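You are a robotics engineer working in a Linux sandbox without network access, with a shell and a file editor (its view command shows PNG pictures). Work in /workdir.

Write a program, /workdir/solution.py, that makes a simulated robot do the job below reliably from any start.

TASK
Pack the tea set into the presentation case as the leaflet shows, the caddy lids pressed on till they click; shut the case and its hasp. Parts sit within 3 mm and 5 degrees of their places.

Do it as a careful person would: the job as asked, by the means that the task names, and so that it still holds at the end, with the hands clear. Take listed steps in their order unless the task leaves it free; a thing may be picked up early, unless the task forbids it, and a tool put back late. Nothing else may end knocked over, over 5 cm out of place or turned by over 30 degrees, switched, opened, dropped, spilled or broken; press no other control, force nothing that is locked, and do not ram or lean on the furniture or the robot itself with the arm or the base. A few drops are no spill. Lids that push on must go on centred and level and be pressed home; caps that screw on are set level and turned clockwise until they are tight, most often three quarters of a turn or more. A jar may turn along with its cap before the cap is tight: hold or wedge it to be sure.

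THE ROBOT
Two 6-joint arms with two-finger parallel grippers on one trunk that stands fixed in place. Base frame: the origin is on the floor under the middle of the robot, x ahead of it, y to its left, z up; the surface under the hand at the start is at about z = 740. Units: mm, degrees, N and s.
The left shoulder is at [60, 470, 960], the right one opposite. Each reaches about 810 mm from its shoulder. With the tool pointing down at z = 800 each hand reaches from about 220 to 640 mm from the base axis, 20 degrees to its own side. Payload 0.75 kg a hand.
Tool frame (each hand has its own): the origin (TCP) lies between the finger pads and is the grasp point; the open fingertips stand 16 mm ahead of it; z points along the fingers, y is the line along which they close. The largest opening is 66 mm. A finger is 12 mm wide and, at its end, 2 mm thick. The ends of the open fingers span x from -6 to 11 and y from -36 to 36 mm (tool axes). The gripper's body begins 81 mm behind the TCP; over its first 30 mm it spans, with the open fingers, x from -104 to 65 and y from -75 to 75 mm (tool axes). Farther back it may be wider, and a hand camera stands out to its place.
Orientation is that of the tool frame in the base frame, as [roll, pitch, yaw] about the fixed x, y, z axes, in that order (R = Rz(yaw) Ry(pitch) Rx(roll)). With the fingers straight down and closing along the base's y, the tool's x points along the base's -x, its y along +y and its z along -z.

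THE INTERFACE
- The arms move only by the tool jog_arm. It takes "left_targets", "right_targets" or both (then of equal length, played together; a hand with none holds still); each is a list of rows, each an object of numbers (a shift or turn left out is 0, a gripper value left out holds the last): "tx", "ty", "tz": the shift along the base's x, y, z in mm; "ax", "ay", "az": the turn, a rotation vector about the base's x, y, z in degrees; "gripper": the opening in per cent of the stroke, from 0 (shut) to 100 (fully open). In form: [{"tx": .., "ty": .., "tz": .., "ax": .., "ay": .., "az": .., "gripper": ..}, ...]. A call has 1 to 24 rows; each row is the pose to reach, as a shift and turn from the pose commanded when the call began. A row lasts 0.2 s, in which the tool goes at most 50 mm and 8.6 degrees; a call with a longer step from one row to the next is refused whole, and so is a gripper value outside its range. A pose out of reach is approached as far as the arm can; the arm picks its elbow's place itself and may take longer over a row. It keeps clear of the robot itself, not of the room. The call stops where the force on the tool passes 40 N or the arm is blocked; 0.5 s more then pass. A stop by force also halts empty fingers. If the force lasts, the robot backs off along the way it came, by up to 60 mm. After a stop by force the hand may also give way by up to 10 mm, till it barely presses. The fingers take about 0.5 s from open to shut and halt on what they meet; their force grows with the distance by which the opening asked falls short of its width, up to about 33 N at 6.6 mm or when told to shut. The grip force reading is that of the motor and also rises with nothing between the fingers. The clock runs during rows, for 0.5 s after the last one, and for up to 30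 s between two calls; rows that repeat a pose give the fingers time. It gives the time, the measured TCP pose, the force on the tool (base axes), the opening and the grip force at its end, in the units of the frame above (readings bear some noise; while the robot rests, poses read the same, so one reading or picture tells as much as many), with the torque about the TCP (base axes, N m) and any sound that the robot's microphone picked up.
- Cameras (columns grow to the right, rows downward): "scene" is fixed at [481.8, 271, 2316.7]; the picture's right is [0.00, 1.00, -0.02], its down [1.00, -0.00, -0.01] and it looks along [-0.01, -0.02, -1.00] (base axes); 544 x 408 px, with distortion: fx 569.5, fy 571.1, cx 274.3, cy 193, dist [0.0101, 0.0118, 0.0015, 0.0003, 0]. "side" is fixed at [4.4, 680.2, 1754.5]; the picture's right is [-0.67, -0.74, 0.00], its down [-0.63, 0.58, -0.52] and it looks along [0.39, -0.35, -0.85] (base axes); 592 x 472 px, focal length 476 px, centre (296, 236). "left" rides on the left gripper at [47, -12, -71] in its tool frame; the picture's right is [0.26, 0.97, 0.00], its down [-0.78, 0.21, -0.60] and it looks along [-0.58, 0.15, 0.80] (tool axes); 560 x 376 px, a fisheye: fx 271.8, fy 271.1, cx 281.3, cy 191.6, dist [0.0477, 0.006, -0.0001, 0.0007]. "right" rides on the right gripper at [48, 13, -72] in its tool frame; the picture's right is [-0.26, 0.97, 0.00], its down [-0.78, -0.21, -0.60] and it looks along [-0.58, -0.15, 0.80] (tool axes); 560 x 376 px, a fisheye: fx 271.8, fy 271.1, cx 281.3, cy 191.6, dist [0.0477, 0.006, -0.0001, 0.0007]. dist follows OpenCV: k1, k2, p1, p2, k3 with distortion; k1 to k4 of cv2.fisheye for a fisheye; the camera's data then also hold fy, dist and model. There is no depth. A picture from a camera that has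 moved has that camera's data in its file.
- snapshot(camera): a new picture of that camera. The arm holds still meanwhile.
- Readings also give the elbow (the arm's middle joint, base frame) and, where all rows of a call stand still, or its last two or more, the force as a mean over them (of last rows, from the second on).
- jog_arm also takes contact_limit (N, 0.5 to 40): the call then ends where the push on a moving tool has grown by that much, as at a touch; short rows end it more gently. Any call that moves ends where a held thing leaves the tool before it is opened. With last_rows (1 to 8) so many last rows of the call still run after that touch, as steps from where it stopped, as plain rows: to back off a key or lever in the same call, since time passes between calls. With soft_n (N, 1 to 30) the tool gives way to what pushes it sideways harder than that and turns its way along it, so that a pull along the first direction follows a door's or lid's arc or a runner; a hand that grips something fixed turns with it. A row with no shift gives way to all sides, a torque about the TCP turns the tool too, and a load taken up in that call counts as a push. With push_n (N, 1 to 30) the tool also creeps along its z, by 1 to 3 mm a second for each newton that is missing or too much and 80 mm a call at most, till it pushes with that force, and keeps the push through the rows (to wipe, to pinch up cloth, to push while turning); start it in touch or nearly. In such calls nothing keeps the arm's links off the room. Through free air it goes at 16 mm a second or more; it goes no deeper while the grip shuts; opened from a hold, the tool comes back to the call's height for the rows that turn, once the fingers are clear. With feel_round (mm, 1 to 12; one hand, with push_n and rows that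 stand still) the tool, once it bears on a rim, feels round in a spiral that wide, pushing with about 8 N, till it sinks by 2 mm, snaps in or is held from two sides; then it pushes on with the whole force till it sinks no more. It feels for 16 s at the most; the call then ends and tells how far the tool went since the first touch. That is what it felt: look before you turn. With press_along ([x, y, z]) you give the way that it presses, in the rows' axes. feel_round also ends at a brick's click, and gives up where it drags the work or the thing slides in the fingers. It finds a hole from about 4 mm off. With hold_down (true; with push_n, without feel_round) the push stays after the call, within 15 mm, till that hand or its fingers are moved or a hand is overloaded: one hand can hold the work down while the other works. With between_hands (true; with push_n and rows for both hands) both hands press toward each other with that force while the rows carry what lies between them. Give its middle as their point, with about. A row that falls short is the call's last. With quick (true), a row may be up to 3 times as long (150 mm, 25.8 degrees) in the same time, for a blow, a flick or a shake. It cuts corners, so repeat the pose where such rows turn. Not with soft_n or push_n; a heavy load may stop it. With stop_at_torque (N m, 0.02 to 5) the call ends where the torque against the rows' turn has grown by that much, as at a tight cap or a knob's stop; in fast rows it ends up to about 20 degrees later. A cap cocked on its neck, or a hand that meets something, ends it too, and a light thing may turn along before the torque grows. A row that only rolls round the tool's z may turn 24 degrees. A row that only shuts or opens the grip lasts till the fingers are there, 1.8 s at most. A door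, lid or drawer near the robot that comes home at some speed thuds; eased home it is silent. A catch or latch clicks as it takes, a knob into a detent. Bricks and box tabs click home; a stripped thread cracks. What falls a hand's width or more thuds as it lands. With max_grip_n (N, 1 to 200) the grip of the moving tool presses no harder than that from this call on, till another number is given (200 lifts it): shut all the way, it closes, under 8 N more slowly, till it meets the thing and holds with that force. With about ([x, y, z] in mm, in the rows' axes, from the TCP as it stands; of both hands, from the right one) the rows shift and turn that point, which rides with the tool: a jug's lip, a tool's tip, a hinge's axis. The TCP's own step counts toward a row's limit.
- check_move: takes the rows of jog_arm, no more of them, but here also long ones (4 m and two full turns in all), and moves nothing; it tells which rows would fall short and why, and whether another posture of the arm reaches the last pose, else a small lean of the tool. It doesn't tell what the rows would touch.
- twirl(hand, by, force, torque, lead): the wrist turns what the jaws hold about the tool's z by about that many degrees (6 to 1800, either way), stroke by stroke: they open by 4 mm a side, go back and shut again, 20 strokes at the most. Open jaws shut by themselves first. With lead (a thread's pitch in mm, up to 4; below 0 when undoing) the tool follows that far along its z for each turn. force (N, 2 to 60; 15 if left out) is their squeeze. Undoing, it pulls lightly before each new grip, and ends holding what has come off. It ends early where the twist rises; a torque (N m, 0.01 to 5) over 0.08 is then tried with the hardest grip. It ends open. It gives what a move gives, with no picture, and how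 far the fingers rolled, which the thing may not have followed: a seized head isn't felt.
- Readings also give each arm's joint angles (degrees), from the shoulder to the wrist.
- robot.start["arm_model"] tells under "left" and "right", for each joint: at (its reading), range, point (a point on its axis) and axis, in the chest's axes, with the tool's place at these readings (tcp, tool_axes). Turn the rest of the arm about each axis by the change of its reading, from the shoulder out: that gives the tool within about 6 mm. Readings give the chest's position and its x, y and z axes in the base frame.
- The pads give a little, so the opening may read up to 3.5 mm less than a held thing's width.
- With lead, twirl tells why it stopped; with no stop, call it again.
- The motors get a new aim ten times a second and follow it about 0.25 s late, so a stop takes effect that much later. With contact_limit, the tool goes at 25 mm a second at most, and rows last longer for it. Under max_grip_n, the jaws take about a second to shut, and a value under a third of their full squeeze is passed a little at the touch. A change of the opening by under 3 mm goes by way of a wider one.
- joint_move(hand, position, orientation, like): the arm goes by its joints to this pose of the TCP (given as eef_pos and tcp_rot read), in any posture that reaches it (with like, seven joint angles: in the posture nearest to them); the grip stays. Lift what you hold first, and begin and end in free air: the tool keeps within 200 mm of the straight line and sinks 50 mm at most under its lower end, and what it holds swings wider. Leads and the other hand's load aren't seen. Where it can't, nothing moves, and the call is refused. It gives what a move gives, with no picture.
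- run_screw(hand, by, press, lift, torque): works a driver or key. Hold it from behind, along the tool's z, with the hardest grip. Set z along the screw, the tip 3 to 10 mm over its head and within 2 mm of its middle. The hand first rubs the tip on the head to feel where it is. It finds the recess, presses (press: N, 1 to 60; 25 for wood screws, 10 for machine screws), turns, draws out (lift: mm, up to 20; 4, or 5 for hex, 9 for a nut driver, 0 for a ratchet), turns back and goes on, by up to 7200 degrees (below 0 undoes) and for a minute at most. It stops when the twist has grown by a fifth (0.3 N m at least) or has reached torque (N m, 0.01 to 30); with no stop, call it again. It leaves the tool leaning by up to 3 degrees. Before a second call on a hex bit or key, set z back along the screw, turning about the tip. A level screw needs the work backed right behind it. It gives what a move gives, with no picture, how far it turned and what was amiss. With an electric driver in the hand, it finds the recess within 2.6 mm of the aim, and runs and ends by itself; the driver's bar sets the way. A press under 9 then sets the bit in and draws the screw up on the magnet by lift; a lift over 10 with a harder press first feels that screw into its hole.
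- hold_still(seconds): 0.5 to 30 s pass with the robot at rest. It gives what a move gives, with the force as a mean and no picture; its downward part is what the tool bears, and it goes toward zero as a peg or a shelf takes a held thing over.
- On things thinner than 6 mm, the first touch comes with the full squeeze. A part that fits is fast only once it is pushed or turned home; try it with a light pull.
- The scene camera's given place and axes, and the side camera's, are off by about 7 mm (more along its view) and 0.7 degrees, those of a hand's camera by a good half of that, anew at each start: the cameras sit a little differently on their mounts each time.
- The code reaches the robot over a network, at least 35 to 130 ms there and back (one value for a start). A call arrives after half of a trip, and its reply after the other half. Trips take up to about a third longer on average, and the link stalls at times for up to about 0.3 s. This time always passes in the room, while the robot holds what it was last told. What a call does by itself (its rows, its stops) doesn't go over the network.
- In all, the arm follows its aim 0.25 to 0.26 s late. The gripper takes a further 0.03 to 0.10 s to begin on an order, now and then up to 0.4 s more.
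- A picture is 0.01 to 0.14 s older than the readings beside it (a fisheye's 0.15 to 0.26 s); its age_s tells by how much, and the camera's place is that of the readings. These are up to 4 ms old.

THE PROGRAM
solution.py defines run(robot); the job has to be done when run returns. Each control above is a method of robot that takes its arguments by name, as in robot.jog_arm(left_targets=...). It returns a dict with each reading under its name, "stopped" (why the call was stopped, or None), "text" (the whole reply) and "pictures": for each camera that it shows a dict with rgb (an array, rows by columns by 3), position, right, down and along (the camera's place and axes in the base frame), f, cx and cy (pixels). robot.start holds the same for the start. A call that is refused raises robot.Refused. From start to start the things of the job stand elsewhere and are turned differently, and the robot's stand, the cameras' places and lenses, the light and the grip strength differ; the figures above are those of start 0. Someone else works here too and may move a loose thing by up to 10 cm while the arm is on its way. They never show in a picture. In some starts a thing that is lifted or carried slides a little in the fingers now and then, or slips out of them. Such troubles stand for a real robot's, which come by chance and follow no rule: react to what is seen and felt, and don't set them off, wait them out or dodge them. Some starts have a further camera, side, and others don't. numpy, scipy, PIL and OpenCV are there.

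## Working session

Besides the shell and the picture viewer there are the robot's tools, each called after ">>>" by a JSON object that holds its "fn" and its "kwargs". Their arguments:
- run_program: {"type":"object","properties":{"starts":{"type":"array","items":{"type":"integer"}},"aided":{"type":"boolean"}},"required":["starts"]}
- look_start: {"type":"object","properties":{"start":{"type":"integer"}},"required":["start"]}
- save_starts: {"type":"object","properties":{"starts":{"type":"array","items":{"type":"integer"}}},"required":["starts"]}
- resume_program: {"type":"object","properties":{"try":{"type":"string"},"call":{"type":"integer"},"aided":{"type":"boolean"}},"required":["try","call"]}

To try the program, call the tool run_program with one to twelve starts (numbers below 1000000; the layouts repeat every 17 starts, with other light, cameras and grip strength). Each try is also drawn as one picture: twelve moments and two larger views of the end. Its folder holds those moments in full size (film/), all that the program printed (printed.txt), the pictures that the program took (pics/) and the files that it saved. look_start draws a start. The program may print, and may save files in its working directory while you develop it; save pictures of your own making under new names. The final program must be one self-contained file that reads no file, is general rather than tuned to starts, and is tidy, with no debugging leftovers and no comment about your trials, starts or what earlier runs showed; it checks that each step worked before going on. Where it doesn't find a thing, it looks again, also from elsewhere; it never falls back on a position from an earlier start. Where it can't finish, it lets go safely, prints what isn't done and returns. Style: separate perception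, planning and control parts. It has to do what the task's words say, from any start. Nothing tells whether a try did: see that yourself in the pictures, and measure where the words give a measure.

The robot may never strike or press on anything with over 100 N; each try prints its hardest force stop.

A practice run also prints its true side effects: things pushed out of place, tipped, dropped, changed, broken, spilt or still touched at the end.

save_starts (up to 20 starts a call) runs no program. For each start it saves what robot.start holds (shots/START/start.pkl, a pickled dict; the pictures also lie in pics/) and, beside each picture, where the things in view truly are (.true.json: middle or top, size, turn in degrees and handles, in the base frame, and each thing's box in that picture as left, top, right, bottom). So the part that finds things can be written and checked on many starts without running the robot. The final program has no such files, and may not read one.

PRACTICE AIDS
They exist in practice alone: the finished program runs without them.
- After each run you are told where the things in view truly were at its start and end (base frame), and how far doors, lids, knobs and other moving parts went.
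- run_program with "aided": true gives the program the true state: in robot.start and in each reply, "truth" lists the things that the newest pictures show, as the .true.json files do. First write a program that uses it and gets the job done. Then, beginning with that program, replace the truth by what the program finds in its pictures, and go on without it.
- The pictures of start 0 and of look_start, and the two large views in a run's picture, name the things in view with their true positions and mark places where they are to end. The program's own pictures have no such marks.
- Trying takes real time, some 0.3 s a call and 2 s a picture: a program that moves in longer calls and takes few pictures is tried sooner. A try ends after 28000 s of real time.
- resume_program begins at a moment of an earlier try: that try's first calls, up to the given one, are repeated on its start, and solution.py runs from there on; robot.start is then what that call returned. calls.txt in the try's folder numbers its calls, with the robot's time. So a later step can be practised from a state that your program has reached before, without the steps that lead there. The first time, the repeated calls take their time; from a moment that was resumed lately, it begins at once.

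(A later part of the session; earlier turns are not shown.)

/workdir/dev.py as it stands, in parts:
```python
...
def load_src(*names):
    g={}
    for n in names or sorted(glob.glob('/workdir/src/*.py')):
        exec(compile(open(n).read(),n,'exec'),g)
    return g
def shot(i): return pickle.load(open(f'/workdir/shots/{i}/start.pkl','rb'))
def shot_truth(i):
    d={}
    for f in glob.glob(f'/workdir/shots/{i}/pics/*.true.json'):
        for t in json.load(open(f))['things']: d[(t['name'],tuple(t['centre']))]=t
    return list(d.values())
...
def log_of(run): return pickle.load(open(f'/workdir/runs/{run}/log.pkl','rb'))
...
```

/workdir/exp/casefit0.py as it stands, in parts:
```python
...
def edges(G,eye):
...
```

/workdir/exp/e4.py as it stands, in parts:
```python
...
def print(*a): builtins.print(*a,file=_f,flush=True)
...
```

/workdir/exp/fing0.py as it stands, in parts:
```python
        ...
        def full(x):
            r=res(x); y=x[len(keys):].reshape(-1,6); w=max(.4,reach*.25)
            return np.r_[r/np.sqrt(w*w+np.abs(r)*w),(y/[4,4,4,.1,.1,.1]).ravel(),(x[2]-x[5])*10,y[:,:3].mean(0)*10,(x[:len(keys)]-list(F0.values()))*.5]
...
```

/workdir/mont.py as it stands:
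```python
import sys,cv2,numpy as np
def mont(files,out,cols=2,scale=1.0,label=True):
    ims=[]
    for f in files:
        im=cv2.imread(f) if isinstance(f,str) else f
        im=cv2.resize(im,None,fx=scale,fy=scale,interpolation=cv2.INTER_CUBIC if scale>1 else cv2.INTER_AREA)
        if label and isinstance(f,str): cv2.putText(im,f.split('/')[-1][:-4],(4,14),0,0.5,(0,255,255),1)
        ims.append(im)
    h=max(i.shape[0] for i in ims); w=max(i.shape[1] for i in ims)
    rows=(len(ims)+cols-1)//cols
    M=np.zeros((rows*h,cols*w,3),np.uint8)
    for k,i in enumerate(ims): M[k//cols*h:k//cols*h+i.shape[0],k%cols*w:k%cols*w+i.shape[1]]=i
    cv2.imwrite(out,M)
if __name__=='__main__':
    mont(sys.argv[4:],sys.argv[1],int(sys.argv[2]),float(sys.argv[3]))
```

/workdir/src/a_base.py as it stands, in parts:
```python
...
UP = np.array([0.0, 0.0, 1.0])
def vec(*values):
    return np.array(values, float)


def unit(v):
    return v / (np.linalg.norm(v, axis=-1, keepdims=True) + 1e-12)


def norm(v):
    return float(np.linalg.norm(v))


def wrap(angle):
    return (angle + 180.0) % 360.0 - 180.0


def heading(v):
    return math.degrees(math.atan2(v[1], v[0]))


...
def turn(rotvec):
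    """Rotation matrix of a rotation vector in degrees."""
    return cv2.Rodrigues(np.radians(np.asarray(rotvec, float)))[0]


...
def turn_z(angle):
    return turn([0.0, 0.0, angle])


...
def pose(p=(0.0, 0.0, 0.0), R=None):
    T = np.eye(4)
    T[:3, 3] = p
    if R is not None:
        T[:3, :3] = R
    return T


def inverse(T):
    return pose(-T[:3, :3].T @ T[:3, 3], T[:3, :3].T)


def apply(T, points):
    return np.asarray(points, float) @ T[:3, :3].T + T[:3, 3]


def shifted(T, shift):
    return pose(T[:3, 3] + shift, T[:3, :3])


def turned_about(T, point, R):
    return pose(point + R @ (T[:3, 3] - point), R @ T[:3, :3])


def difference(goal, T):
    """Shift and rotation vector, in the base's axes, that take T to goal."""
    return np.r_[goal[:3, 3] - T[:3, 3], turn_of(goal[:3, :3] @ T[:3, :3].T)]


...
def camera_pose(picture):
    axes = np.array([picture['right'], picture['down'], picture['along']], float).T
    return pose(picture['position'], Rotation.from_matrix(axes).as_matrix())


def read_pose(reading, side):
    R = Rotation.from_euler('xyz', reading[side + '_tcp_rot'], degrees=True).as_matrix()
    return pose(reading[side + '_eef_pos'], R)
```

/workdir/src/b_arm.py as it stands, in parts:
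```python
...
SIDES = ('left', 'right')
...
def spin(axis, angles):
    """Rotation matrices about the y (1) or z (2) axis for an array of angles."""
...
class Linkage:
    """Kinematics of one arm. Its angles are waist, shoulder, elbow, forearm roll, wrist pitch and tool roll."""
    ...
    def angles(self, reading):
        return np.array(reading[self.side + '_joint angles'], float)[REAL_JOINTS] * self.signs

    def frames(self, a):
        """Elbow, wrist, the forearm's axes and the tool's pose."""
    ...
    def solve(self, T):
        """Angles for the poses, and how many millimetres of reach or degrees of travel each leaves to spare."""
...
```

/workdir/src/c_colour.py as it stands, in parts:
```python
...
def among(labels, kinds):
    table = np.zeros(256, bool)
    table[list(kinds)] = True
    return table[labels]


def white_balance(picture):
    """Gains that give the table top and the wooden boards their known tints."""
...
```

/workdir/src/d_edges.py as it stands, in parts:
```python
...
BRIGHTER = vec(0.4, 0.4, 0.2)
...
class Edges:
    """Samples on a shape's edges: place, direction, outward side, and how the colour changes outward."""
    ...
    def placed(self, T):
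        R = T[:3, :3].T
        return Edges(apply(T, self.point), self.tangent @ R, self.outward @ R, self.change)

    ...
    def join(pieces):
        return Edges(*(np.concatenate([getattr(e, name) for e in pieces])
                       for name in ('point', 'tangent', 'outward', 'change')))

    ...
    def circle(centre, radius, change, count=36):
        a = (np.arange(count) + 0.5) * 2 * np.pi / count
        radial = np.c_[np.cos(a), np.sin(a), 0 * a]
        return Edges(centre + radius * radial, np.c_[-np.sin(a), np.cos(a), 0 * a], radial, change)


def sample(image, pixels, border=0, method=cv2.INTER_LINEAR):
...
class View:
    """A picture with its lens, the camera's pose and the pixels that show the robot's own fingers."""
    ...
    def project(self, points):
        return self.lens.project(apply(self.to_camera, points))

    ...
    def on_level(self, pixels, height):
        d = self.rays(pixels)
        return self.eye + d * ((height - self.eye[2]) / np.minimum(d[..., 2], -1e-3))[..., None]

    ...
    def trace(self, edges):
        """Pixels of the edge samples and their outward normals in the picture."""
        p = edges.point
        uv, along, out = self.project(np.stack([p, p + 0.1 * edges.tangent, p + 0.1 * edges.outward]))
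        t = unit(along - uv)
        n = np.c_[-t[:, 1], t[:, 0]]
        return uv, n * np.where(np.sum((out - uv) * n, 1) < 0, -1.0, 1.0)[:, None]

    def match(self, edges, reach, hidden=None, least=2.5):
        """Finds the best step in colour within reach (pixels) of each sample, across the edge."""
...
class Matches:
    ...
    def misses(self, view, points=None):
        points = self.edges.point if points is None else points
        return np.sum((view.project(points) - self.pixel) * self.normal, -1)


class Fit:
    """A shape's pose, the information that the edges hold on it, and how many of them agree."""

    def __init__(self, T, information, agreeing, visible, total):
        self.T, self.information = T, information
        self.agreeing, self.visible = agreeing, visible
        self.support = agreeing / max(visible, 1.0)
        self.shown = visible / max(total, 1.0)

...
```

View /workdir/v/a.png

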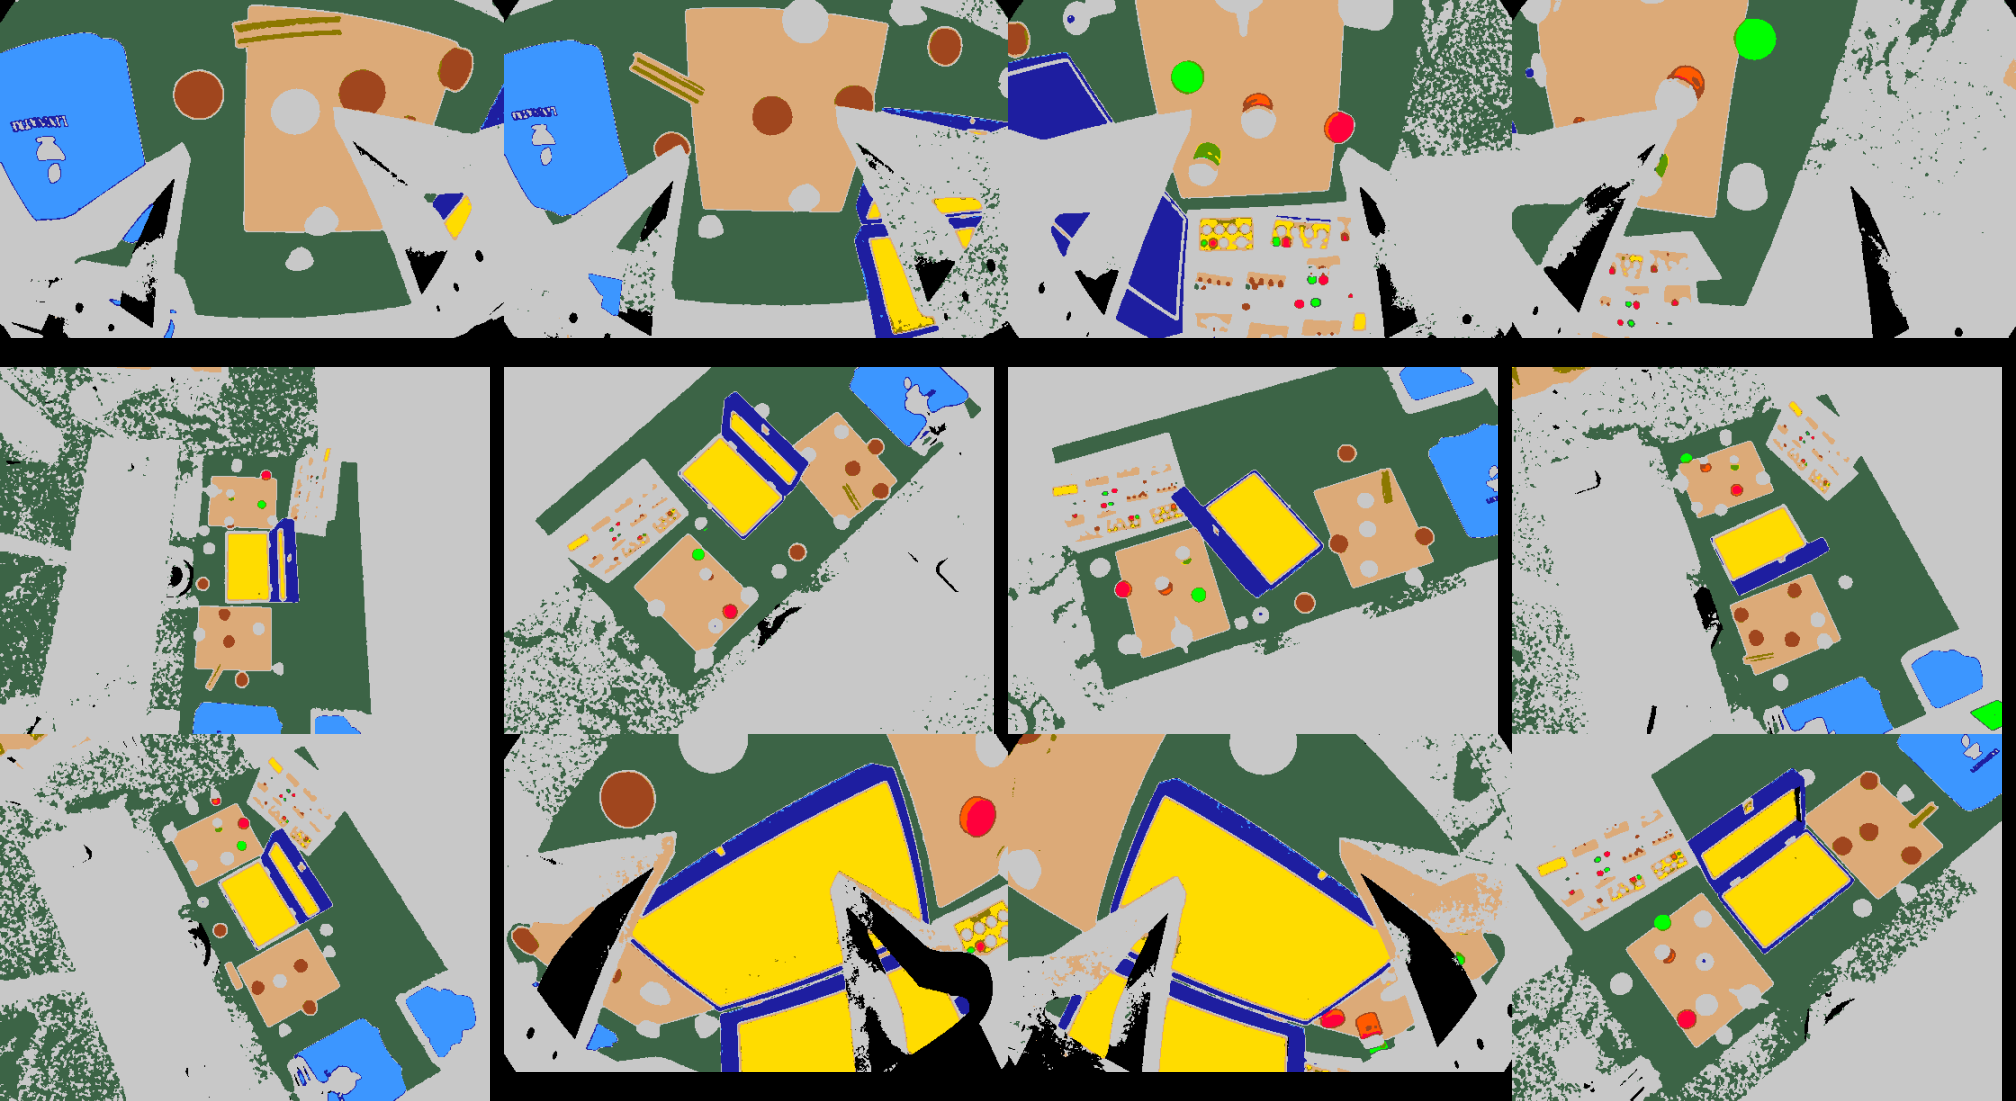

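```bash
cd /workdir; cat > src/e_shapes.py <<'E'

# ======================================================================
# Shapes: the case, the boards and the hand
# ======================================================================

TABLE_Z = 740.0
BOARD_HALF, BOARD_THICK = vec(165.0, 130.0), 8.0

# The case's frame lies on the table under its middle: x from the teapot to the caddies, y toward the hinge.
CASE_HALF, CASE_INNER, CASE_TOP, INSERT_TOP = vec(163.0, 103.0), vec(155.8, 95.8), 44.0, 39.8
WELLS = {'teapot': (-89.0, 51.8, 31.6, 31.0), 'pitcher': (12.2, 51.8, 27.5, 28.0),
         'red caddy': (73.2, 51.8, 22.2, 28.0), 'green caddy': (125.3, 51.8, 22.2, 28.0),
         'saucer 1': (-111.0, -25.3, 29.4, 8.0), 'saucer 2': (-37.0, -25.3, 29.4, 8.0),
         'saucer 3': (37.0, -25.3, 29.4, 8.0), 'saucer 4': (111.0, -25.3, 29.4, 8.0)}
TEAPOT_SLOT, TEAPOT_SLOT_HALF = (-149.0, -33.0), 8.3
SCOOP_SLOT_HALF, SCOOP_SLOT, SCOOP_SLOT_DEPTH = 56.4, (-92.0, -63.0), 6.0
HINGE = vec(0.0, 104.0, 44.0)
LID_DEPTH = 50.0


def box_points(low, high, steps=1):
    """Corners of a box, with further points along its edges."""
    t = np.linspace(0, 1, steps + 1)
    grid = np.stack(np.meshgrid(t, t, t, indexing='ij'), -1).reshape(-1, 3)
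    return low + grid[np.sum((grid == 0) | (grid == 1), 1) >= 2] * (np.asarray(high) - low)


CASE_BOX = (vec(-CASE_HALF[0], -CASE_HALF[1], 0.0), vec(*CASE_HALF, CASE_TOP))
LID_BOX = (vec(-CASE_HALF[0], -CASE_HALF[1], CASE_TOP), vec(*CASE_HALF, CASE_TOP + LID_DEPTH))


def lid_pose(angle):
    """Takes points of the shut lid, in the case's frame, to their places with the lid open by that angle."""
    return turned_about(pose(), HINGE, turn([-angle, 0.0, 0.0]))


def case_outline(eye):
    """The edges of the case's lower half that show from the eye."""
    pieces = []

    def line(a, b, outward, change, count):
        pieces.append(Edges.line(a, b, outward, change, count))

    for axis in (0, 1):
        for sign in (1, -1):
            n = np.eye(3)[axis] * sign
            half = np.eye(3)[1 - axis] * (CASE_INNER[1 - axis] - 6)
            inner, outer = n * CASE_INNER[axis], n * CASE_HALF[axis]
            lining = inner + UP * (INSERT_TOP if eye @ n < CASE_INNER[axis] else CASE_TOP)
            line(lining - half, lining + half, n, -YELLOWER, 24)
            if axis == 0 or sign < 0:
                outline = outer + UP * (CASE_TOP if eye @ n < CASE_HALF[axis] else 0.0)
                line(outline - half, outline + half, n, -BLUER, 24)
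    for name, (x, y, radius, depth) in WELLS.items():
        centre = vec(x, y, INSERT_TOP)
        rim = Edges.circle(centre, radius, BRIGHTER, 28)
        whole = (np.abs(rim.outward[:, 1]) > 0.35) | (name != 'teapot')
        facing = np.sum((eye - rim.point) * rim.outward, 1) < 0
        pieces.append(rim[whole & (facing | (depth > 12))])
    y = WELLS['teapot'][1]
    for x, inward in zip(TEAPOT_SLOT, (1, -1)):
        line(vec(x, y - 5, INSERT_TOP), vec(x, y + 5, INSERT_TOP), vec(-inward, 0, 0), BRIGHTER, 3)
        for sign in (1, -1):
            a = vec(x + 2 * inward, y + sign * TEAPOT_SLOT_HALF, INSERT_TOP)
            line(a, a + vec(20 * inward, 0, 0), vec(0, sign, 0), BRIGHTER, 4)
    return Edges.join(pieces)


def board_outline(eye):
    pieces = []
    for axis in (0, 1):
        for sign in (1, -1):
            n = np.eye(3)[axis] * sign
            half = np.eye(3)[1 - axis] * (BOARD_HALF[1 - axis] - 4)
            middle = n * BOARD_HALF[axis] + UP * (BOARD_THICK if eye @ n < BOARD_HALF[axis] else 0.0)
            pieces.append(Edges.line(middle - half, middle + half, n, -YELLOWER, 30))
    return Edges.join(pieces)


# Corners of a finger as its camera sees it, in tool axes, with y counted outward from the pad's face.
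FINGER_FAR_TIP, FINGER_NEAR_TIP, FINGER_OUTER_TIP = vec(-1.2, 0.05, 15.9), vec(6.1, 0.1, 15.9), vec(8.6, 2.35, 15.9)
FINGER_FAR_ROOT, FINGER_OUTER_ROOT = vec(-19.3, 5.0, -35.0), vec(14.8, 15.0, -14.0)
FINGER_SILHOUETTE = np.array([FINGER_FAR_TIP, FINGER_NEAR_TIP, FINGER_OUTER_TIP, (16.0, 17.5, -20.0),
                              (16.0, 34.0, -24.0), (20.0, 42.0, -36.0), (20.0, 60.0, -70.0),
                              (0.0, 60.0, -110.0), (-40.0, 0.0, -110.0), (-30.0, 2.0, -62.0), FINGER_FAR_ROOT])
CAMERA_MOUNT = {'left': vec(48.2, -12.9, -71.1), 'right': vec(48.3, 13.5, -71.6)}


def on_finger(points, sign, gap):
    return points * vec(1, sign, 1) + vec(0, sign * gap / 2, 0)


def finger_outline(gap):
    pieces = []
    for sign in (1, -1):
        for a, b, begin, end, outward, count in (
                (FINGER_FAR_TIP, FINGER_FAR_ROOT, 0.08, 0.9, (-1, -sign, 0), 24),
                (FINGER_FAR_TIP, FINGER_NEAR_TIP, 0.15, 0.85, (0, -sign, 1), 8),
                (FINGER_OUTER_TIP, FINGER_OUTER_ROOT, 0.06, 1.2, (1, sign, 0), 20)):
            a, b = on_finger(a, sign, gap), on_finger(b, sign, gap)
            pieces.append(Edges.line(a + begin * (b - a), a + end * (b - a), outward, BRIGHTER, count))
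    return Edges.join(pieces)
E
cat > src/f_layout.py <<'E'

# ======================================================================
# Perception: the table, the boards and the case in the overhead picture
# ======================================================================

class Chart:
    """A grid on a level plane over the table."""
    low, cell, shape = vec(120.0, -1000.0), 4.0, (230, 500)

    def __init__(self, view, height):
        self.view, self.height = view, height
        self.points = self.point(np.moveaxis(np.indices(self.shape), 0, -1))
        self.labels = sample(view.labels, view.project(self.points), GREY, cv2.INTER_NEAREST)

    def point(self, index):
        xy = self.low + self.cell * np.asarray(index)
        return np.concatenate([xy, np.full(xy.shape[:-1] + (1,), self.height)], -1)

    def stencil(self, centre, size, shapes):
        """Paints convex shapes, given as (points, label), as they would show in a square of the chart."""
        canvas = np.full((2 * size + 1,) * 2, TABLE, np.uint8)
        eye = self.view.eye
        for points, label in shapes:
            flat = eye + (points - eye) * ((self.height - eye[2]) / (points[:, 2] - eye[2]))[:, None]
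            cells = np.round((flat - centre)[:, 1::-1] / self.cell + size).astype(np.int32)
            cv2.fillConvexPoly(canvas, cv2.convexHull(cells), int(label))
        return canvas

    def search(self, near, reach, yaws, size, shapes, worth):
        """The pose near a point at which the shapes agree best; worth[painted label] scores each seen label."""
        reach = int(reach / self.cell)
        index = np.round((near[:2] - self.low) / self.cell).astype(int)
        centre = self.point(index)
        margin = size + reach
        seen = np.pad(self.labels, margin, constant_values=GREY)[
            index[0]:index[0] + 2 * margin + 1, index[1]:index[1] + 2 * margin + 1]
        gain = {label: np.float32([scores.get(k, 0.0) for k in range(CLOTH + 1)])[seen]
                for label, scores in worth.items()}
        best = (-np.inf, None)
        for yaw in yaws:
            T = pose([centre[0], centre[1], TABLE_Z], turn_z(yaw))
            painted = self.stencil(centre, size, shapes(T))
            total = sum(cv2.matchTemplate(gain[label], np.float32(painted == label), cv2.TM_CCORR) for label in gain)
            shift = np.array(np.unravel_index(total.argmax(), total.shape)) - reach
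            if total.max() > best[0]:
                best = (total.max(), shifted(T, np.r_[shift * self.cell, 0.0]))
        return best[1], best[0] * self.cell ** 2

    def densest(self, mask, width):
        density = cv2.GaussianBlur(np.float32(mask), (0, 0), width / self.cell)
        return self.point(np.unravel_index(density.argmax(), self.shape))


def spot_case(view):
    """The open case's rough pose in an overhead view, or None."""
    chart = Chart(view, TABLE_Z + INSERT_TOP)

    def shapes(T):
        lid = T @ lid_pose(105.0)
        painted = [(apply(T, box_points(*CASE_BOX)), NAVY),
                   (apply(T, box_points(vec(*-CASE_INNER, INSERT_TOP), vec(*CASE_INNER, INSERT_TOP))), LINING),
                   (apply(lid, box_points(*LID_BOX)), NAVY)]
        if apply(inverse(lid), view.eye)[2] < CASE_TOP:
            painted.append((apply(lid, box_points(vec(*-CASE_INNER, CASE_TOP), vec(*CASE_INNER, CASE_TOP))), BAMBOO))
        return painted

    outside = {TABLE: -1.0, BOARD: -0.5}
    worth = {NAVY: {NAVY: 1.0, LINING: -1.0, **outside}, LINING: {LINING: 1.0, NAVY: -1.0, **outside},
             BAMBOO: {LINING: 0.5, NAVY: 0.5, **outside}}
    near = chart.densest(cv2.erode(np.uint8(among(chart.labels, (LINING, NAVY))), np.ones((5, 5))), 90.0)
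    T, score = chart.search(near, 160.0, np.arange(0, 360, 8), 85, shapes, worth)
    T, score = chart.search(T[:3, 3], 24.0, heading(T[:3, 0]) + np.arange(-7, 8), 85, shapes, worth)
    return T if score > 25000 else None


def spot_boards(view):
    """Rough poses of the wooden boards in an overhead view, the left one first."""
    chart = Chart(view, TABLE_Z + BOARD_THICK)
    corners = box_points(vec(*-BOARD_HALF, BOARD_THICK), vec(*BOARD_HALF, BOARD_THICK))
    wood = cv2.erode(np.uint8(chart.labels == BOARD), np.ones((5, 5)))
    boards = []
    for _ in range(2):
        near, yaws = chart.densest(wood, 80.0), np.arange(-40, 41, 4)
        for reach in (100.0, 16.0):
            T, score = chart.search(near, reach, yaws, 60, lambda T: [(apply(T, corners), BOARD)],
                                    {BOARD: {BOARD: 1.0, TABLE: -2.0}})
            near, yaws = T[:3, 3], heading(T[:3, 0]) + np.arange(-3, 3.1, 0.5)
        wood[np.all(np.abs(apply(inverse(T), chart.points)[..., :2]) < BOARD_HALF + 60, -1)] = 0
        if score > 15000:
            boards.append(T)
    return sorted(boards, key=lambda T: -T[1, 3])
E
cat > /tmp/a.py <<'E'
from dev import *
g=load_src(); globals().update(g)
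from mont import mont
ims=[]
for i in range(17):
    s=shot(i); p=s['pictures']['scene']; v=View(p,None,white_balance(p)); t0=time.time()
    C=spot_case(v); B=spot_boards(v); c=[x for x in shot_truth(i) if 'case' in x['name']][0]
    print(i,round(time.time()-t0,1),np.round(C[:2,3]-c['centre'][:2]),round(wrap(heading(C[:3,0])-c['yaw'])),[(np.round(b[:2,3]),round(heading(b[:3,0]),1)) for b in B],round(norm(B[0][:2,3]-B[1][:2,3])-260),np.round((B[0][:2,3]+B[1][:2,3])/2), np.round(C[:2,3]-(B[0][:2,3]+B[1][:2,3])/2))
E
./py /tmp/a.py | sed 's/np.float64//g; s/array//g'
```

```text
0 1.8 [  1. -28.] 1 [(([460., 460.]), 0.0), (([ 464., -180.]), 0.5)] 380 [462. 140.] [34. 12.]
1 1.8 [  1. -28.] 0 [(([436., 348.]), -2.0), (([ 452., -280.]), -1.0)] 368 [444.  34.] [112.  18.]
2 2.1 [7. 7.] 1 [(([460., 388.]), 1.5), (([ 468., -248.]), 0.0)] 376 [464.  70.] [132.   6.]
3 1.8 [-1. -8.] 0 [(([500., 332.]), 0.0), (([ 508., -312.]), 0.5)] 384 [504.  10.] [16.  2.]
4 2.2 [-4. -2.] -1 [(([508., 332.]), 0.0), (([ 504., -308.]), 1.5)] 380 [506.  12.] [34.  0.]
5 2.0 [-6.  4.] 1 [(([448., 448.]), 0.0), (([ 456., -188.]), 3.0)] 376 [452. 130.] [ 44. -10.]
6 1.8 [-2. -7.] 0 [(([504., 456.]), -1.0), (([ 504., -212.]), -1.0)] 408 [504. 122.] [60. 14.]
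7 2.0 [ 1. 13.] 0 [(([460., 352.]), 0.0), (([ 464., -288.]), 0.0)] 380 [462.  32.] [90.  4.]
8 1.9 [6. 2.] 1 [(([468., 332.]), 0.5), (([ 464., -308.]), -1.0)] 380 [466.  12.] [22.  0.]
9 1.5 [21. -6.] 0 [(([468., 300.]), -1.0), (([ 476., -356.]), 0.0)] 396 [472. -28.] [20. -8.]
10 1.3 [-5.  8.] -1 [(([456., 400.]), 0.0), (([ 460., -240.]), -1.0)] 380 [458.  80.] [34. -4.]
11 1.6 [16. -6.] 0 [(([468., 384.]), 0.0), (([ 468., -252.]), 0.0)] 376 [468.  66.] [92. -6.]
12 1.5 [-6.  9.] -1 [(([504., 292.]), 0.0), (([ 500., -344.]), -1.0)] 376 [502. -26.] [-14.   2.]
13 1.6 [17. 10.] 0 [(([468., 400.]), 0.5), (([ 464., -264.]), 4.5)] 404 [466.  68.] [22. 12.]
14 1.8 [-2.  2.] 2 [(([456., 296.]), 0.5), (([ 460., -352.]), 0.5)] 388 [458. -28.] [26. -4.]
15 1.4 [-6.  6.] 1 [(([492., 552.]), -4.0), (([ 504., -100.]), -1.0)] 392 [498. 226.] [118.  -2.]
16 1.5 [ 5. -6.] -1 [(([464., 192.]), 2.5), (([ 448., -488.]), -4.5)] 420 [ 456. -148.] [200.  -4.]
```

```bash
cd /workdir; cat > src/g_calibration.py <<'E'

# ======================================================================
# Perception: a Kalman filter on the arms' errors, the cameras' mounts and the fixed landmarks
# ======================================================================

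def small_poses(steps):
    """Poses of an array of shifts and rotation vectors."""
    T = np.zeros(steps.shape[:-1] + (4, 4))
    T[..., :3, :3] = Rotation.from_rotvec(steps[..., 3:].reshape(-1, 3), degrees=True).as_matrix().reshape(
        steps.shape[:-1] + (3, 3))
    T[..., :3, 3] = steps[..., :3]
    T[..., 3, 3] = 1.0
    return T


class Calibration:
    """Knows where the tools and cameras truly are, and the poses of the case and the boards."""

    JOINT_ERROR = [2.0, 2.0, 2.0, 3.0, 3.0, 3.0]
    SLACK = vec(0.15, 0.15, 0.15, 0.2, 0.2, 0.2)
    SLACK_TRAVEL = 25.0

    def __init__(self, start, linkages):
        self.linkages = linkages
        self.blocks, self.x, self.P = {}, np.zeros(0), np.zeros((0, 0))
        self.base, self.last_angles = {}, {}
        for side in SIDES:
            self.base[side] = inverse(read_pose(start, side)) @ camera_pose(start['pictures'][side])
            self.last_angles[side] = linkages[side].angles(start)
            self._add((side, 'joints'), self.JOINT_ERROR)
            self._add((side, 'sag'), [0.5, 0.5, 0.5, 0.5])
            self._add((side, 'stand'), [1.0, 1.0, 3.0, 0.1, 0.1, 0.1])
            self._add((side, 'slack'), self.SLACK)
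            self._add((side, 'mount'), [3.5, 3.5, 3.5, 0.3, 0.3, 0.3])
        self.base['scene'] = camera_pose(start['pictures']['scene'])
        self._add(('scene', 'mount'), [6.0, 6.0, 12.0, 0.6, 0.6, 0.6])

    def _add(self, name, sigmas):
        n, m = len(self.x), len(sigmas)
        self.blocks[name] = slice(n, n + m)
        self.x = np.r_[self.x, np.zeros(m)]
        self.P = np.pad(self.P, (0, m))
        self.P[n:, n:] = np.diag(np.square(sigmas))

    def _part(self, name, x=None):
        return (self.x if x is None else x)[..., self.blocks[name]]

    def loosen(self, name, sigmas):
        block = self.blocks[name]
        self.P[block, block] += np.diag(np.square(sigmas))

    def set_landmark(self, name, T, sigmas=(25.0, 25.0, 5.0)):
        if name not in self.blocks:
            self._add(name, sigmas)
        block = self.blocks[name]
        self.x[block] = T[0, 3], T[1, 3], heading(T[:3, 0])
        self.P[block], self.P[:, block] = 0.0, 0.0
        self.loosen(name, sigmas)

    def landmark(self, name, x=None):
        v = self._part(name, x)
        zero = np.zeros(v.shape[:-1] + (1,))
        return small_poses(np.concatenate([v[..., :2], zero + TABLE_Z, zero, zero, v[..., 2:]], -1))

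    def joint_errors(self, side, angles, x=None):
        linkage = self.linkages[side]
        elbow, wrist, fore, T = linkage.frames(angles)
        across = spin(2, angles[..., 0])[..., 1]
        hand = np.cross(T[..., :3, 2], -UP)
        forearm = np.cross(fore[..., 2], -UP) + 0.4 * hand
        upper = np.cross(unit(elbow - linkage.shoulder), -UP) + 0.7 * forearm
        loads = np.stack([np.sum(upper * across, -1), np.sum(forearm * across, -1),
                          np.sum(hand * fore[..., 2], -1), np.sum(hand * fore[..., 1], -1)], -1)
        errors = self._part((side, 'joints'), x) + self._part((side, 'slack'), x) + 0 * angles
        errors[..., 1:5] += self._part((side, 'sag'), x) * loads
        return errors

    def stand(self, side, x=None):
        shoulder = pose(self.linkages[side].shoulder)
        return shoulder @ small_poses(self._part((side, 'stand'), x)) @ inverse(shoulder)

    def tool(self, side, angles, x=None):
        """The tool's true pose at the angles that the motors read."""
        return self.stand(side, x) @ self.linkages[side].tool(angles + self.joint_errors(side, angles, x))

    def angles_for(self, side, T):
        """The angles that the motors have to read for the tool to be at T, and the reach to spare."""
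        true, spare = self.linkages[side].solve(inverse(self.stand(side)) @ T)
        return true - self.joint_errors(side, true - self._part((side, 'joints'))), spare

    def mount(self, name, x=None):
        return self.base[name] @ small_poses(self._part((name, 'mount'), x))

    def seat_camera(self, side, position):
        self.x[self.blocks[side, 'mount']][:3] = apply(inverse(self.base[side]), position)

    def travel(self, side, angles):
        """The part of a joint's error that the model leaves out is forgotten as the arm moves."""
        keep = math.exp(-norm(angles - self.last_angles[side]) / self.SLACK_TRAVEL) * 0.9
        block = self.blocks[side, 'slack']
        self.x[block] *= keep
        self.P[block] *= keep
        self.P[:, block] *= keep
        self.loosen((side, 'slack'), self.SLACK * math.sqrt(1 - keep ** 2))
        self.last_angles[side] = angles

    def _twists(self, place):
        """How a pose, given as a function of the state, shifts at the origin and turns with each state entry."""
        step = 1e-3
        T = place(np.vstack([self.x, self.x + step * np.eye(len(self.x))]))
        D = (T[1:] - T[0]) @ inverse(T[0]) / step
        return np.c_[D[:, :3, 3], D[:, 2, 1], D[:, 0, 2], D[:, 1, 0]].T

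    def doubt(self, view, camera, place, points):
        """The largest standard deviation, in pixels, of where the points show."""
        twists = self._twists(place) - self._twists(camera)
        shifts = twists[:3].T[:, None] + np.cross(twists[3:].T[:, None], points)
        J = (view.project(points + 1e-3 * shifts) - view.project(points)) / 1e-3
        return math.sqrt(np.einsum('ipc,ij,jpc->p', J, self.P, J, optimize=True).max())

    def observe(self, view, camera, shapes, reaches, guess=None):
        """Updates the state from the edges in a view; gives each shape's share of edges that agree.

        camera and each shape's place are functions of the state; shapes are (outline, place, hidden pixels).
        """
        prior, precision = self.x.copy(), np.linalg.inv(self.P)
        if guess is not None:
            self.x = guess
        camera_twists = self._twists(camera)
        twists = [self._twists(place) - camera_twists for _, place, _ in shapes]
        view.place(camera(self.x))
        for reach in reaches:
            width = max(0.45, 0.22 * reach)
            found = []
            for outline, place, hidden in shapes:
                T = place(self.x)
                edges = outline(apply(inverse(T), view.eye))
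                found.append((edges.point, view.match(edges.placed(T), reach, hidden)))
            for _ in range(3):
                information, pull, counts = precision.copy(), precision @ (prior - self.x), []
                for (_, place, _), (points, matches), twist in zip(shapes, found, twists):
                    A, b, agreeing = matches.normal_equations(view, apply(place(self.x), points), np.zeros(3), width)
                    information += twist.T @ A @ twist
                    pull += twist.T @ b
                    counts.append((agreeing, matches.visible.sum()))
                self.x = self.x + np.linalg.solve(information, pull)
                view.place(camera(self.x))
        self.P = np.linalg.inv(information)
        self.P = (self.P + self.P.T) / 2
        return counts
E
./py - <<'E'
s=open('/workdir/src/d_edges.py').read()
s=s.replace('''        return np.sum((view.project(points) - self.pixel) * self.normal, -1)
''','''        return np.sum((view.project(points) - self.pixel) * self.normal, -1)

    def normal_equations(self, view, points, pivot, width):
        """Robust least squares for a shift and a turn (radians) about the pivot; also how many samples agree."""
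        miss = self.misses(view, points + np.vstack([np.zeros(3), 0.05 * np.eye(3)])[:, None])
        slide = (miss[1:] - miss[0]).T / 0.05
        J = np.c_[slide, np.cross(points - pivot, slide)]
        weight = self.found / (1 + (miss[0] / (1.5 * width)) ** 2) ** 2 / (2.0 * width) ** 2
        agreeing = np.sum(self.found * np.exp(-0.5 * (miss[0] / 0.9) ** 2))
        return J.T @ (J * weight[:, None]), -J.T @ (weight * miss[0]), agreeing
''')
open('/workdir/src/d_edges.py','w').write(s)
E
cat > exp/cal0.py <<'E'
from dev import *
g=load_src(); globals().update(g)
from mont import mont
def fill(mask,view,pts,steps=6):
    P=np.concatenate([np.linspace(a,b,steps,endpoint=False) for a,b in zip(pts,np.roll(pts,-1,0))])
    cv2.fillPoly(mask,[np.round(np.clip(view.project(P),-2000,2000)).astype(np.int32)],1)
def finger_mask(view,tool,gap):
    m=np.zeros(view.hidden.shape,np.uint8)
    for s in(1,-1): fill(m,view,apply(tool,on_finger(FINGER_SILHOUETTE,s,gap)))
    return cv2.dilate(m,np.ones((7,7),np.uint8))
def coarse_mount(view,gap):
    E=finger_outline(gap); gray=view.image@np.float32(BRIGHTER); uv,n=view.trace(E)
    r=np.arange(-12,12.1,1.5); S=np.stack(np.meshgrid(r,r,r),-1).reshape(-1,3)
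    q=view.project(E.point[None]-S[:,None]); a=sample(gray,q+n*5); b=sample(gray,q-n*5)
    sc=np.clip(np.log((a+10)/(b+10)),-.5,.7).mean(1)-np.clip(b-60,0,40).mean(1)/60
    return view.eye+S[sc.argmax()]
def coarse_turn(view,cal):
    pts=[];lab=[]
    for name in('case','board0','board1'):
        T=cal.landmark(name)
        if name=='case':
            E=case_outline(apply(inverse(T),view.eye))[:150]; E=E[E.change[:,2]>0.5]; pts+=[apply(T,E.point-E.outward*8),apply(T,E.point+E.outward*14)]; lab+=[np.c_[np.full(len(E),LINING),np.ones(len(E))],np.c_[np.full(len(E),LINING),-np.ones(len(E))]]
        else:
            E=board_outline(apply(inverse(T),view.eye)); pts+=[apply(T,E.point-E.outward*10),apply(T,E.point+E.outward*10)]; lab+=[np.c_[np.full(len(E),BOARD),np.ones(len(E))],np.c_[np.full(len(E),TABLE),np.ones(len(E))]]
    pts=np.concatenate(pts); lab=np.concatenate(lab)
    r=np.arange(-10,10.1,2); S=np.stack(np.meshgrid(r,r,r),-1).reshape(-1,3)
    R=Rotation.from_rotvec(S,degrees=True).as_matrix(); q=view.lens.project(apply(view.to_camera,pts)@R)
    seen=sample(np.where(view.hidden>0,DARK,view.labels).astype(np.uint8),q,0,cv2.INTER_NEAREST)
    sc=np.where(among(seen,(TABLE,BOARD,LINING,NAVY)),np.where((seen==lab[:,0])==(lab[:,1]>0),1,-1),0).sum(1)
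    return S[sc.argmax()]
def process(run,verbose=True,Cal=Calibration):
    L=log_of(run); S=L[0]; K={s:Linkage(S,s) for s in SIDES}; cal=Cal(S,K)
    G={c:white_balance(S['pictures'][c]) for c in('scene',)+SIDES}
    sc=[l['pictures']['scene'] for l in L if l['kind']=='snap' and 'scene' in l['pictures']][0]
    v=View(sc,None,G['scene']); cal.set_landmark('case',spot_case(v))
    for i,b in enumerate(spot_boards(v)): cal.set_landmark('board%d'%i,b)
    marks=lambda h:[(case_outline,lambda x:cal.landmark('case',x),h)]+[(board_outline,lambda x,n=n:cal.landmark(n,x),h) for n in('board0','board1')]
    n=cal.observe(v,lambda x:cal.mount('scene',x),marks(None),(4,3,2,2))
    if verbose: print(run,'scene',np.round(n).tolist())
    out=[dict(side='scene',view=v)]
    snaps=[dict(side=s,pictures=S['pictures'],read=read_pose(S,s),gap=S[s+'_finger_gap']) for s in SIDES]+[l for l in L if l['kind']=='snap' and l['side'] in l['pictures']]
    for k,l in enumerate(snaps):
        side=l['side']; a=K[side].solve(l['read'])[0]; cal.travel(side,a)
        v=View(l['pictures'][side],cal.mount(side),G[side]); gap=l['gap']
        if k<2: cal.seat_camera(side,coarse_mount(v,gap))
        tool=lambda x:cal.tool(side,a,x); cam=lambda x:tool(x)@cal.mount(side,x)
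        fingers=(lambda eye:finger_outline(gap),tool,v.hidden.copy())
        if k<2: cal.observe(v,cam,[fingers],(6,4,3))
        v.place(cam(cal.x)); before=v.T; v.hidden|=finger_mask(v,tool(cal.x),gap)
        pts=v.on_level(vec([140,60],[420,60],[280,200]),750)
        d=cal.doubt(v,cam,lambda x:cal.landmark('case',x),pts); guess=None
        if d>8:
            w=coarse_turn(v,cal); J=cal._twists(cam)[3:]; guess=cal.x+cal.P@J.T@np.linalg.solve(J@cal.P@J.T,np.radians(v.T[:3,:3]@w))
        n=cal.observe(v,cam,marks(v.hidden)+([fingers] if gap>20 else []),[r for r in(20,14,10,7) if r<d*3]+[5,3,2,2],guess)
        tb=tool(cal.x); inn=difference(tb,before@inverse(cal.mount(side)))
        out.append(dict(side=side,view=v,tool=tb,gap=gap,l=l,inn=inn,a=a,n=n))
        if verbose: print(side[0],'%.1f'%d,np.round(n).astype(int).tolist(),np.round(inn,1),np.round(tb[:3,3]))
    if verbose:
        for k,b in cal.blocks.items(): print(k,cal.x[b])
        print([t for t in S['truth'] if 'case' in t['name']][0]['centre'])
    return cal,out
if __name__=='__main__':
    t0=time.time(); cal,out=process(sys.argv[1]); print(time.time()-t0)
    ims=[]
    for o in [out[i] for i in(1,2,4,-3)]:
        v=o['view']; im=v.raw[...,::-1].copy(); im[v.hidden>0]//=2; im[v.hidden>0,2]+=40
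        for n,f in(('case',case_outline),('board0',board_outline),('board1',board_outline)):
            T=cal.landmark(n)
            for u in v.project(f(apply(inverse(T),v.eye)).placed(T).point): cv2.circle(im,tuple(np.round(u).astype(int)),1,(0,0,255),-1)
        ims.append(im)
    mont(ims,'v/a.png',2,1.5)
E
./py exp/cal0.py 005_start4 | tr -s ' '
```

```text
005_start4 scene [[310.0, 360.0], [103.0, 120.0], [113.0, 120.0]]
l 39.6 [[171, 174], [81, 97], [18, 29], [88, 104]] [-1.6 -2.8 0.4 -0. 0.1 -2.1] [ 321. 139. 1036.]
r 38.2 [[98, 122], [0, 10], [101, 111], [100, 104]] [ 2.1 -4.6 0.3 -1.3 0.1 -1.9] [ 357. -223. 1020.]
l 8.5 [[12, 15], [73, 88], [0, 0], [100, 104]] [ 1.8 4.3 1.6 -0.1 -0. -0.5] [352. 487. 959.]
l 3.4 [[35, 39], [42, 49], [0, 0], [103, 104]] [-0.1 0.1 1.1 -0. -0.1 0. ] [478. 488. 954.]
l 2.7 [[39, 40], [91, 103], [0, 0], [87, 104]] [ 0.3 -0.1 -1. 0. -0. -0.1] [ 405. 357. 1000.]
l 2.7 [[346, 353], [76, 96], [40, 59], [102, 104]] [-0.3 0.1 -0.5 0.1 0. 0.1] [ 330. 208. 1032.]
l 2.9 [[76, 89], [62, 71], [2, 5], [90, 104]] [ 0.1 0.2 0.4 0. -0.1 -0.1] [452. 337. 999.]
l 2.8 [[4, 4], [85, 103], [0, 0], [103, 104]] [ 0.5 0.1 -0.2 0. -0. -0. ] [401. 405. 931.]
l 5.5 [[213, 221], [7, 22], [24, 50], [81, 104]] [ 0.7 0.6 -0.6 0.1 -0.1 0.1] [357. 91. 824.]
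l 5.1 [[249, 256], [13, 26], [3, 6], [89, 104]] [-0. 0.7 -0. -0. -0. 0.1] [346. 111. 824.]
l 4.4 [[207, 215], [18, 20], [9, 28], [97, 104]] [-0.6 0.6 0. 0.1 0. 0. ] [328. 174. 826.]
l 4.3 [[162, 166], [46, 72], [1, 1], [95, 104]] [-0.7 1.1 -0.2 0.1 0.1 0.1] [315. 194. 837.]
l 4.0 [[168, 174], [29, 42], [0, 0], [100, 104]] [ 0.4 0.3 0.7 -0.1 -0. -0. ] [449. 222. 854.]
l 4.1 [[81, 90], [52, 66], [0, 0], [90, 104]] [ 0.6 0.4 -0.2 -0.1 -0.1 0. ] [432. 235. 853.]
l 5.7 [[90, 102], [32, 38], [0, 5], [81, 104]] [ 0.6 -0.2 1.1 -0.1 -0.2 -0. ] [591. 275. 842.]
l 5.4 [[1, 1], [17, 23], [0, 0], [90, 104]] [ 0.9 -0.1 1.6 -0.1 -0.3 0. ] [637. 256. 841.]
l 3.9 [[26, 31], [78, 93], [0, 0], [103, 104]] [-0.6 0.3 0.2 0. -0. 0. ] [353. 380. 850.]
l 3.6 [[21, 33], [57, 74], [0, 0], [102, 104]] [-0.4 0.4 -0.1 0. 0.1 0.1] [334. 387. 858.]
l 3.7 [[4, 4], [52, 60], [0, 0], [101, 104]] [ 0.3 -0.1 0.5 -0.1 -0.1 0.1] [446. 362. 855.]
l 3.8 [[48, 56], [52, 62], [0, 0], [103, 104]] [ 0.3 0.1 -0.3 0. -0. -0. ] [428. 369. 858.]
l 4.0 [[0, 0], [17, 22], [0, 0], [102, 104]] [ 0.7 0.8 0.5 0.1 -0.2 0.1] [467. 527. 844.]
l 4.1 [[0, 0], [29, 30], [0, 0], [100, 104]] [ 0.2 -0.3 0.3 -0. -0.1 -0. ] [447. 523. 845.]
r 4.6 [[7, 12], [0, 0], [70, 84], [103, 104]] [-1.2 0.7 -0.2 0. -0. -0.1] [ 349. -476. 958.]
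r 3.4 [[17, 23], [0, 0], [38, 43], [103, 104]] [-0.2 0.3 0.6 -0. -0.1 -0.1] [ 477. -477. 952.]
r 2.7 [[22, 22], [0, 0], [98, 110], [92, 104]] [ 0.1 -0. -0.4 -0. 0.1 0. ] [ 401. -346. 998.]
r 2.7 [[309, 339], [24, 45], [86, 96], [101, 104]] [-0.7 0.4 0.2 -0.2 0.1 -0.1] [ 329. -198. 1032.]
r 2.9 [[79, 84], [1, 2], [62, 68], [94, 104]] [-0.1 -0.1 -0.1 0. 0. -0. ] [ 449. -329. 995.]
r 2.7 [[10, 10], [0, 0], [81, 98], [103, 104]] [ 0.5 0.1 -0.1 -0. -0. 0. ] [ 401. -396. 930.]
r 5.1 [[0, 0], [0, 0], [20, 20], [102, 104]] [ 0.8 -0.6 0.9 -0. -0.2 0. ] [ 539. -475. 825.]
r 5.1 [[0, 0], [0, 0], [27, 27], [98, 104]] [ 0. 0.1 0.1 0. -0. -0. ] [ 518. -475. 821.]
r 6.1 [[0, 0], [0, 0], [31, 35], [103, 104]] [ 0.2 0.3 0.5 0. -0.1 -0. ] [ 623. -428. 839.]
r 5.7 [[0, 0], [0, 0], [18, 18], [103, 104]] [ 0.6 0.4 1.6 0. -0.2 0. ] [ 673. -424. 838.]
r 4.6 [[3, 3], [0, 0], [36, 50], [101, 104]] [-0.5 -0.5 -0. -0. 0.1 -0.1] [ 475. -325. 822.]
r 4.4 [[34, 43], [0, 0], [54, 58], [102, 104]] [-0.5 -0.7 -0. -0.1 0.1 -0. ] [ 455. -334. 830.]
r 4.5 [[19, 31], [0, 0], [42, 44], [95, 104]] [ 0.3 -0.2 -0.6 0. -0.1 -0.1] [ 604. -266. 839.]
r 4.8 [[25, 30], [0, 0], [38, 39], [102, 104]] [ 0. 0.2 -0.4 -0. -0. 0.1] [ 582. -274. 831.]
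r 4.0 [[133, 146], [0, 0], [61, 79], [101, 104]] [-1.3 -0.4 -0.2 -0. 0.1 -0.1] [ 344. -300. 839.]
r 3.8 [[16, 16], [0, 0], [73, 87], [102, 104]] [-0.7 -0.3 -0.4 -0. 0.1 -0. ] [ 327. -311. 847.]
r 4.2 [[117, 143], [0, 0], [47, 50], [97, 104]] [-0.2 0.2 -0.3 -0. 0. 0.1] [ 449. -213. 830.]
r 4.4 [[32, 37], [0, 0], [53, 69], [76, 104]] [-0.2 -0.4 -0.3 0. 0. -0. ] [ 432. -226. 829.]
r 4.1 [[200, 216], [2, 20], [25, 32], [102, 104]] [-0.5 0.2 -0.3 -0. 0.1 -0. ] [ 308. -172. 829.]
r 4.0 [[162, 175], [0, 0], [77, 86], [99, 104]] [-0.8 0. -0.2 0. 0.1 0. ] [ 295. -185. 837.]
r 4.4 [[176, 183], [9, 33], [19, 23], [85, 104]] [-0.1 0.5 -0.3 -0. -0. 0.1] [341. -85. 822.]
r 4.6 [[234, 239], [1, 4], [22, 37], [97, 104]] [-0.3 0.5 -0.7 0. 0.1 0. ] [ 328. -100. 820.]
('left', 'joints') [ 0.01 0.51 -0.15 -0.18 -0.19 2.74]
('left', 'sag') [ 0.02 -0.26 0. -0.24]
('left', 'stand') [-0.13 0.14 1.83 0.03 -0.08 0. ]
('left', 'slack') [-0.02 -0.02 -0.03 -0.03 -0.02 0.01]
('left', 'mount') [-1.08 1.77 4.44 0. 0.05 -0.02]
('right', 'joints') [-0.05 0.47 -0.23 -0.84 1.11 2.79]
('right', 'sag') [-0.05 -0.32 0. -0.17]
('right', 'stand') [ 0.15 -0.11 1.06 -0.06 0.01 -0. ]
('right', 'slack') [ 0.06 0.1 -0.02 0.07 -0.07 0.01]
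('right', 'mount') [-2.81 0.72 -3.67 -0.07 0.12 0.33]
('scene', 'mount') [ -1.12 0.95 -12. 0.29 0.18 0.61]
case [548.78 11.85 -86.9 ]
board0 [510.04 341.53 -0.19]
board1 [ 501.06 -308.04 0.75]
[544.0, 14.0, 762.0]
23.215229034423828
```

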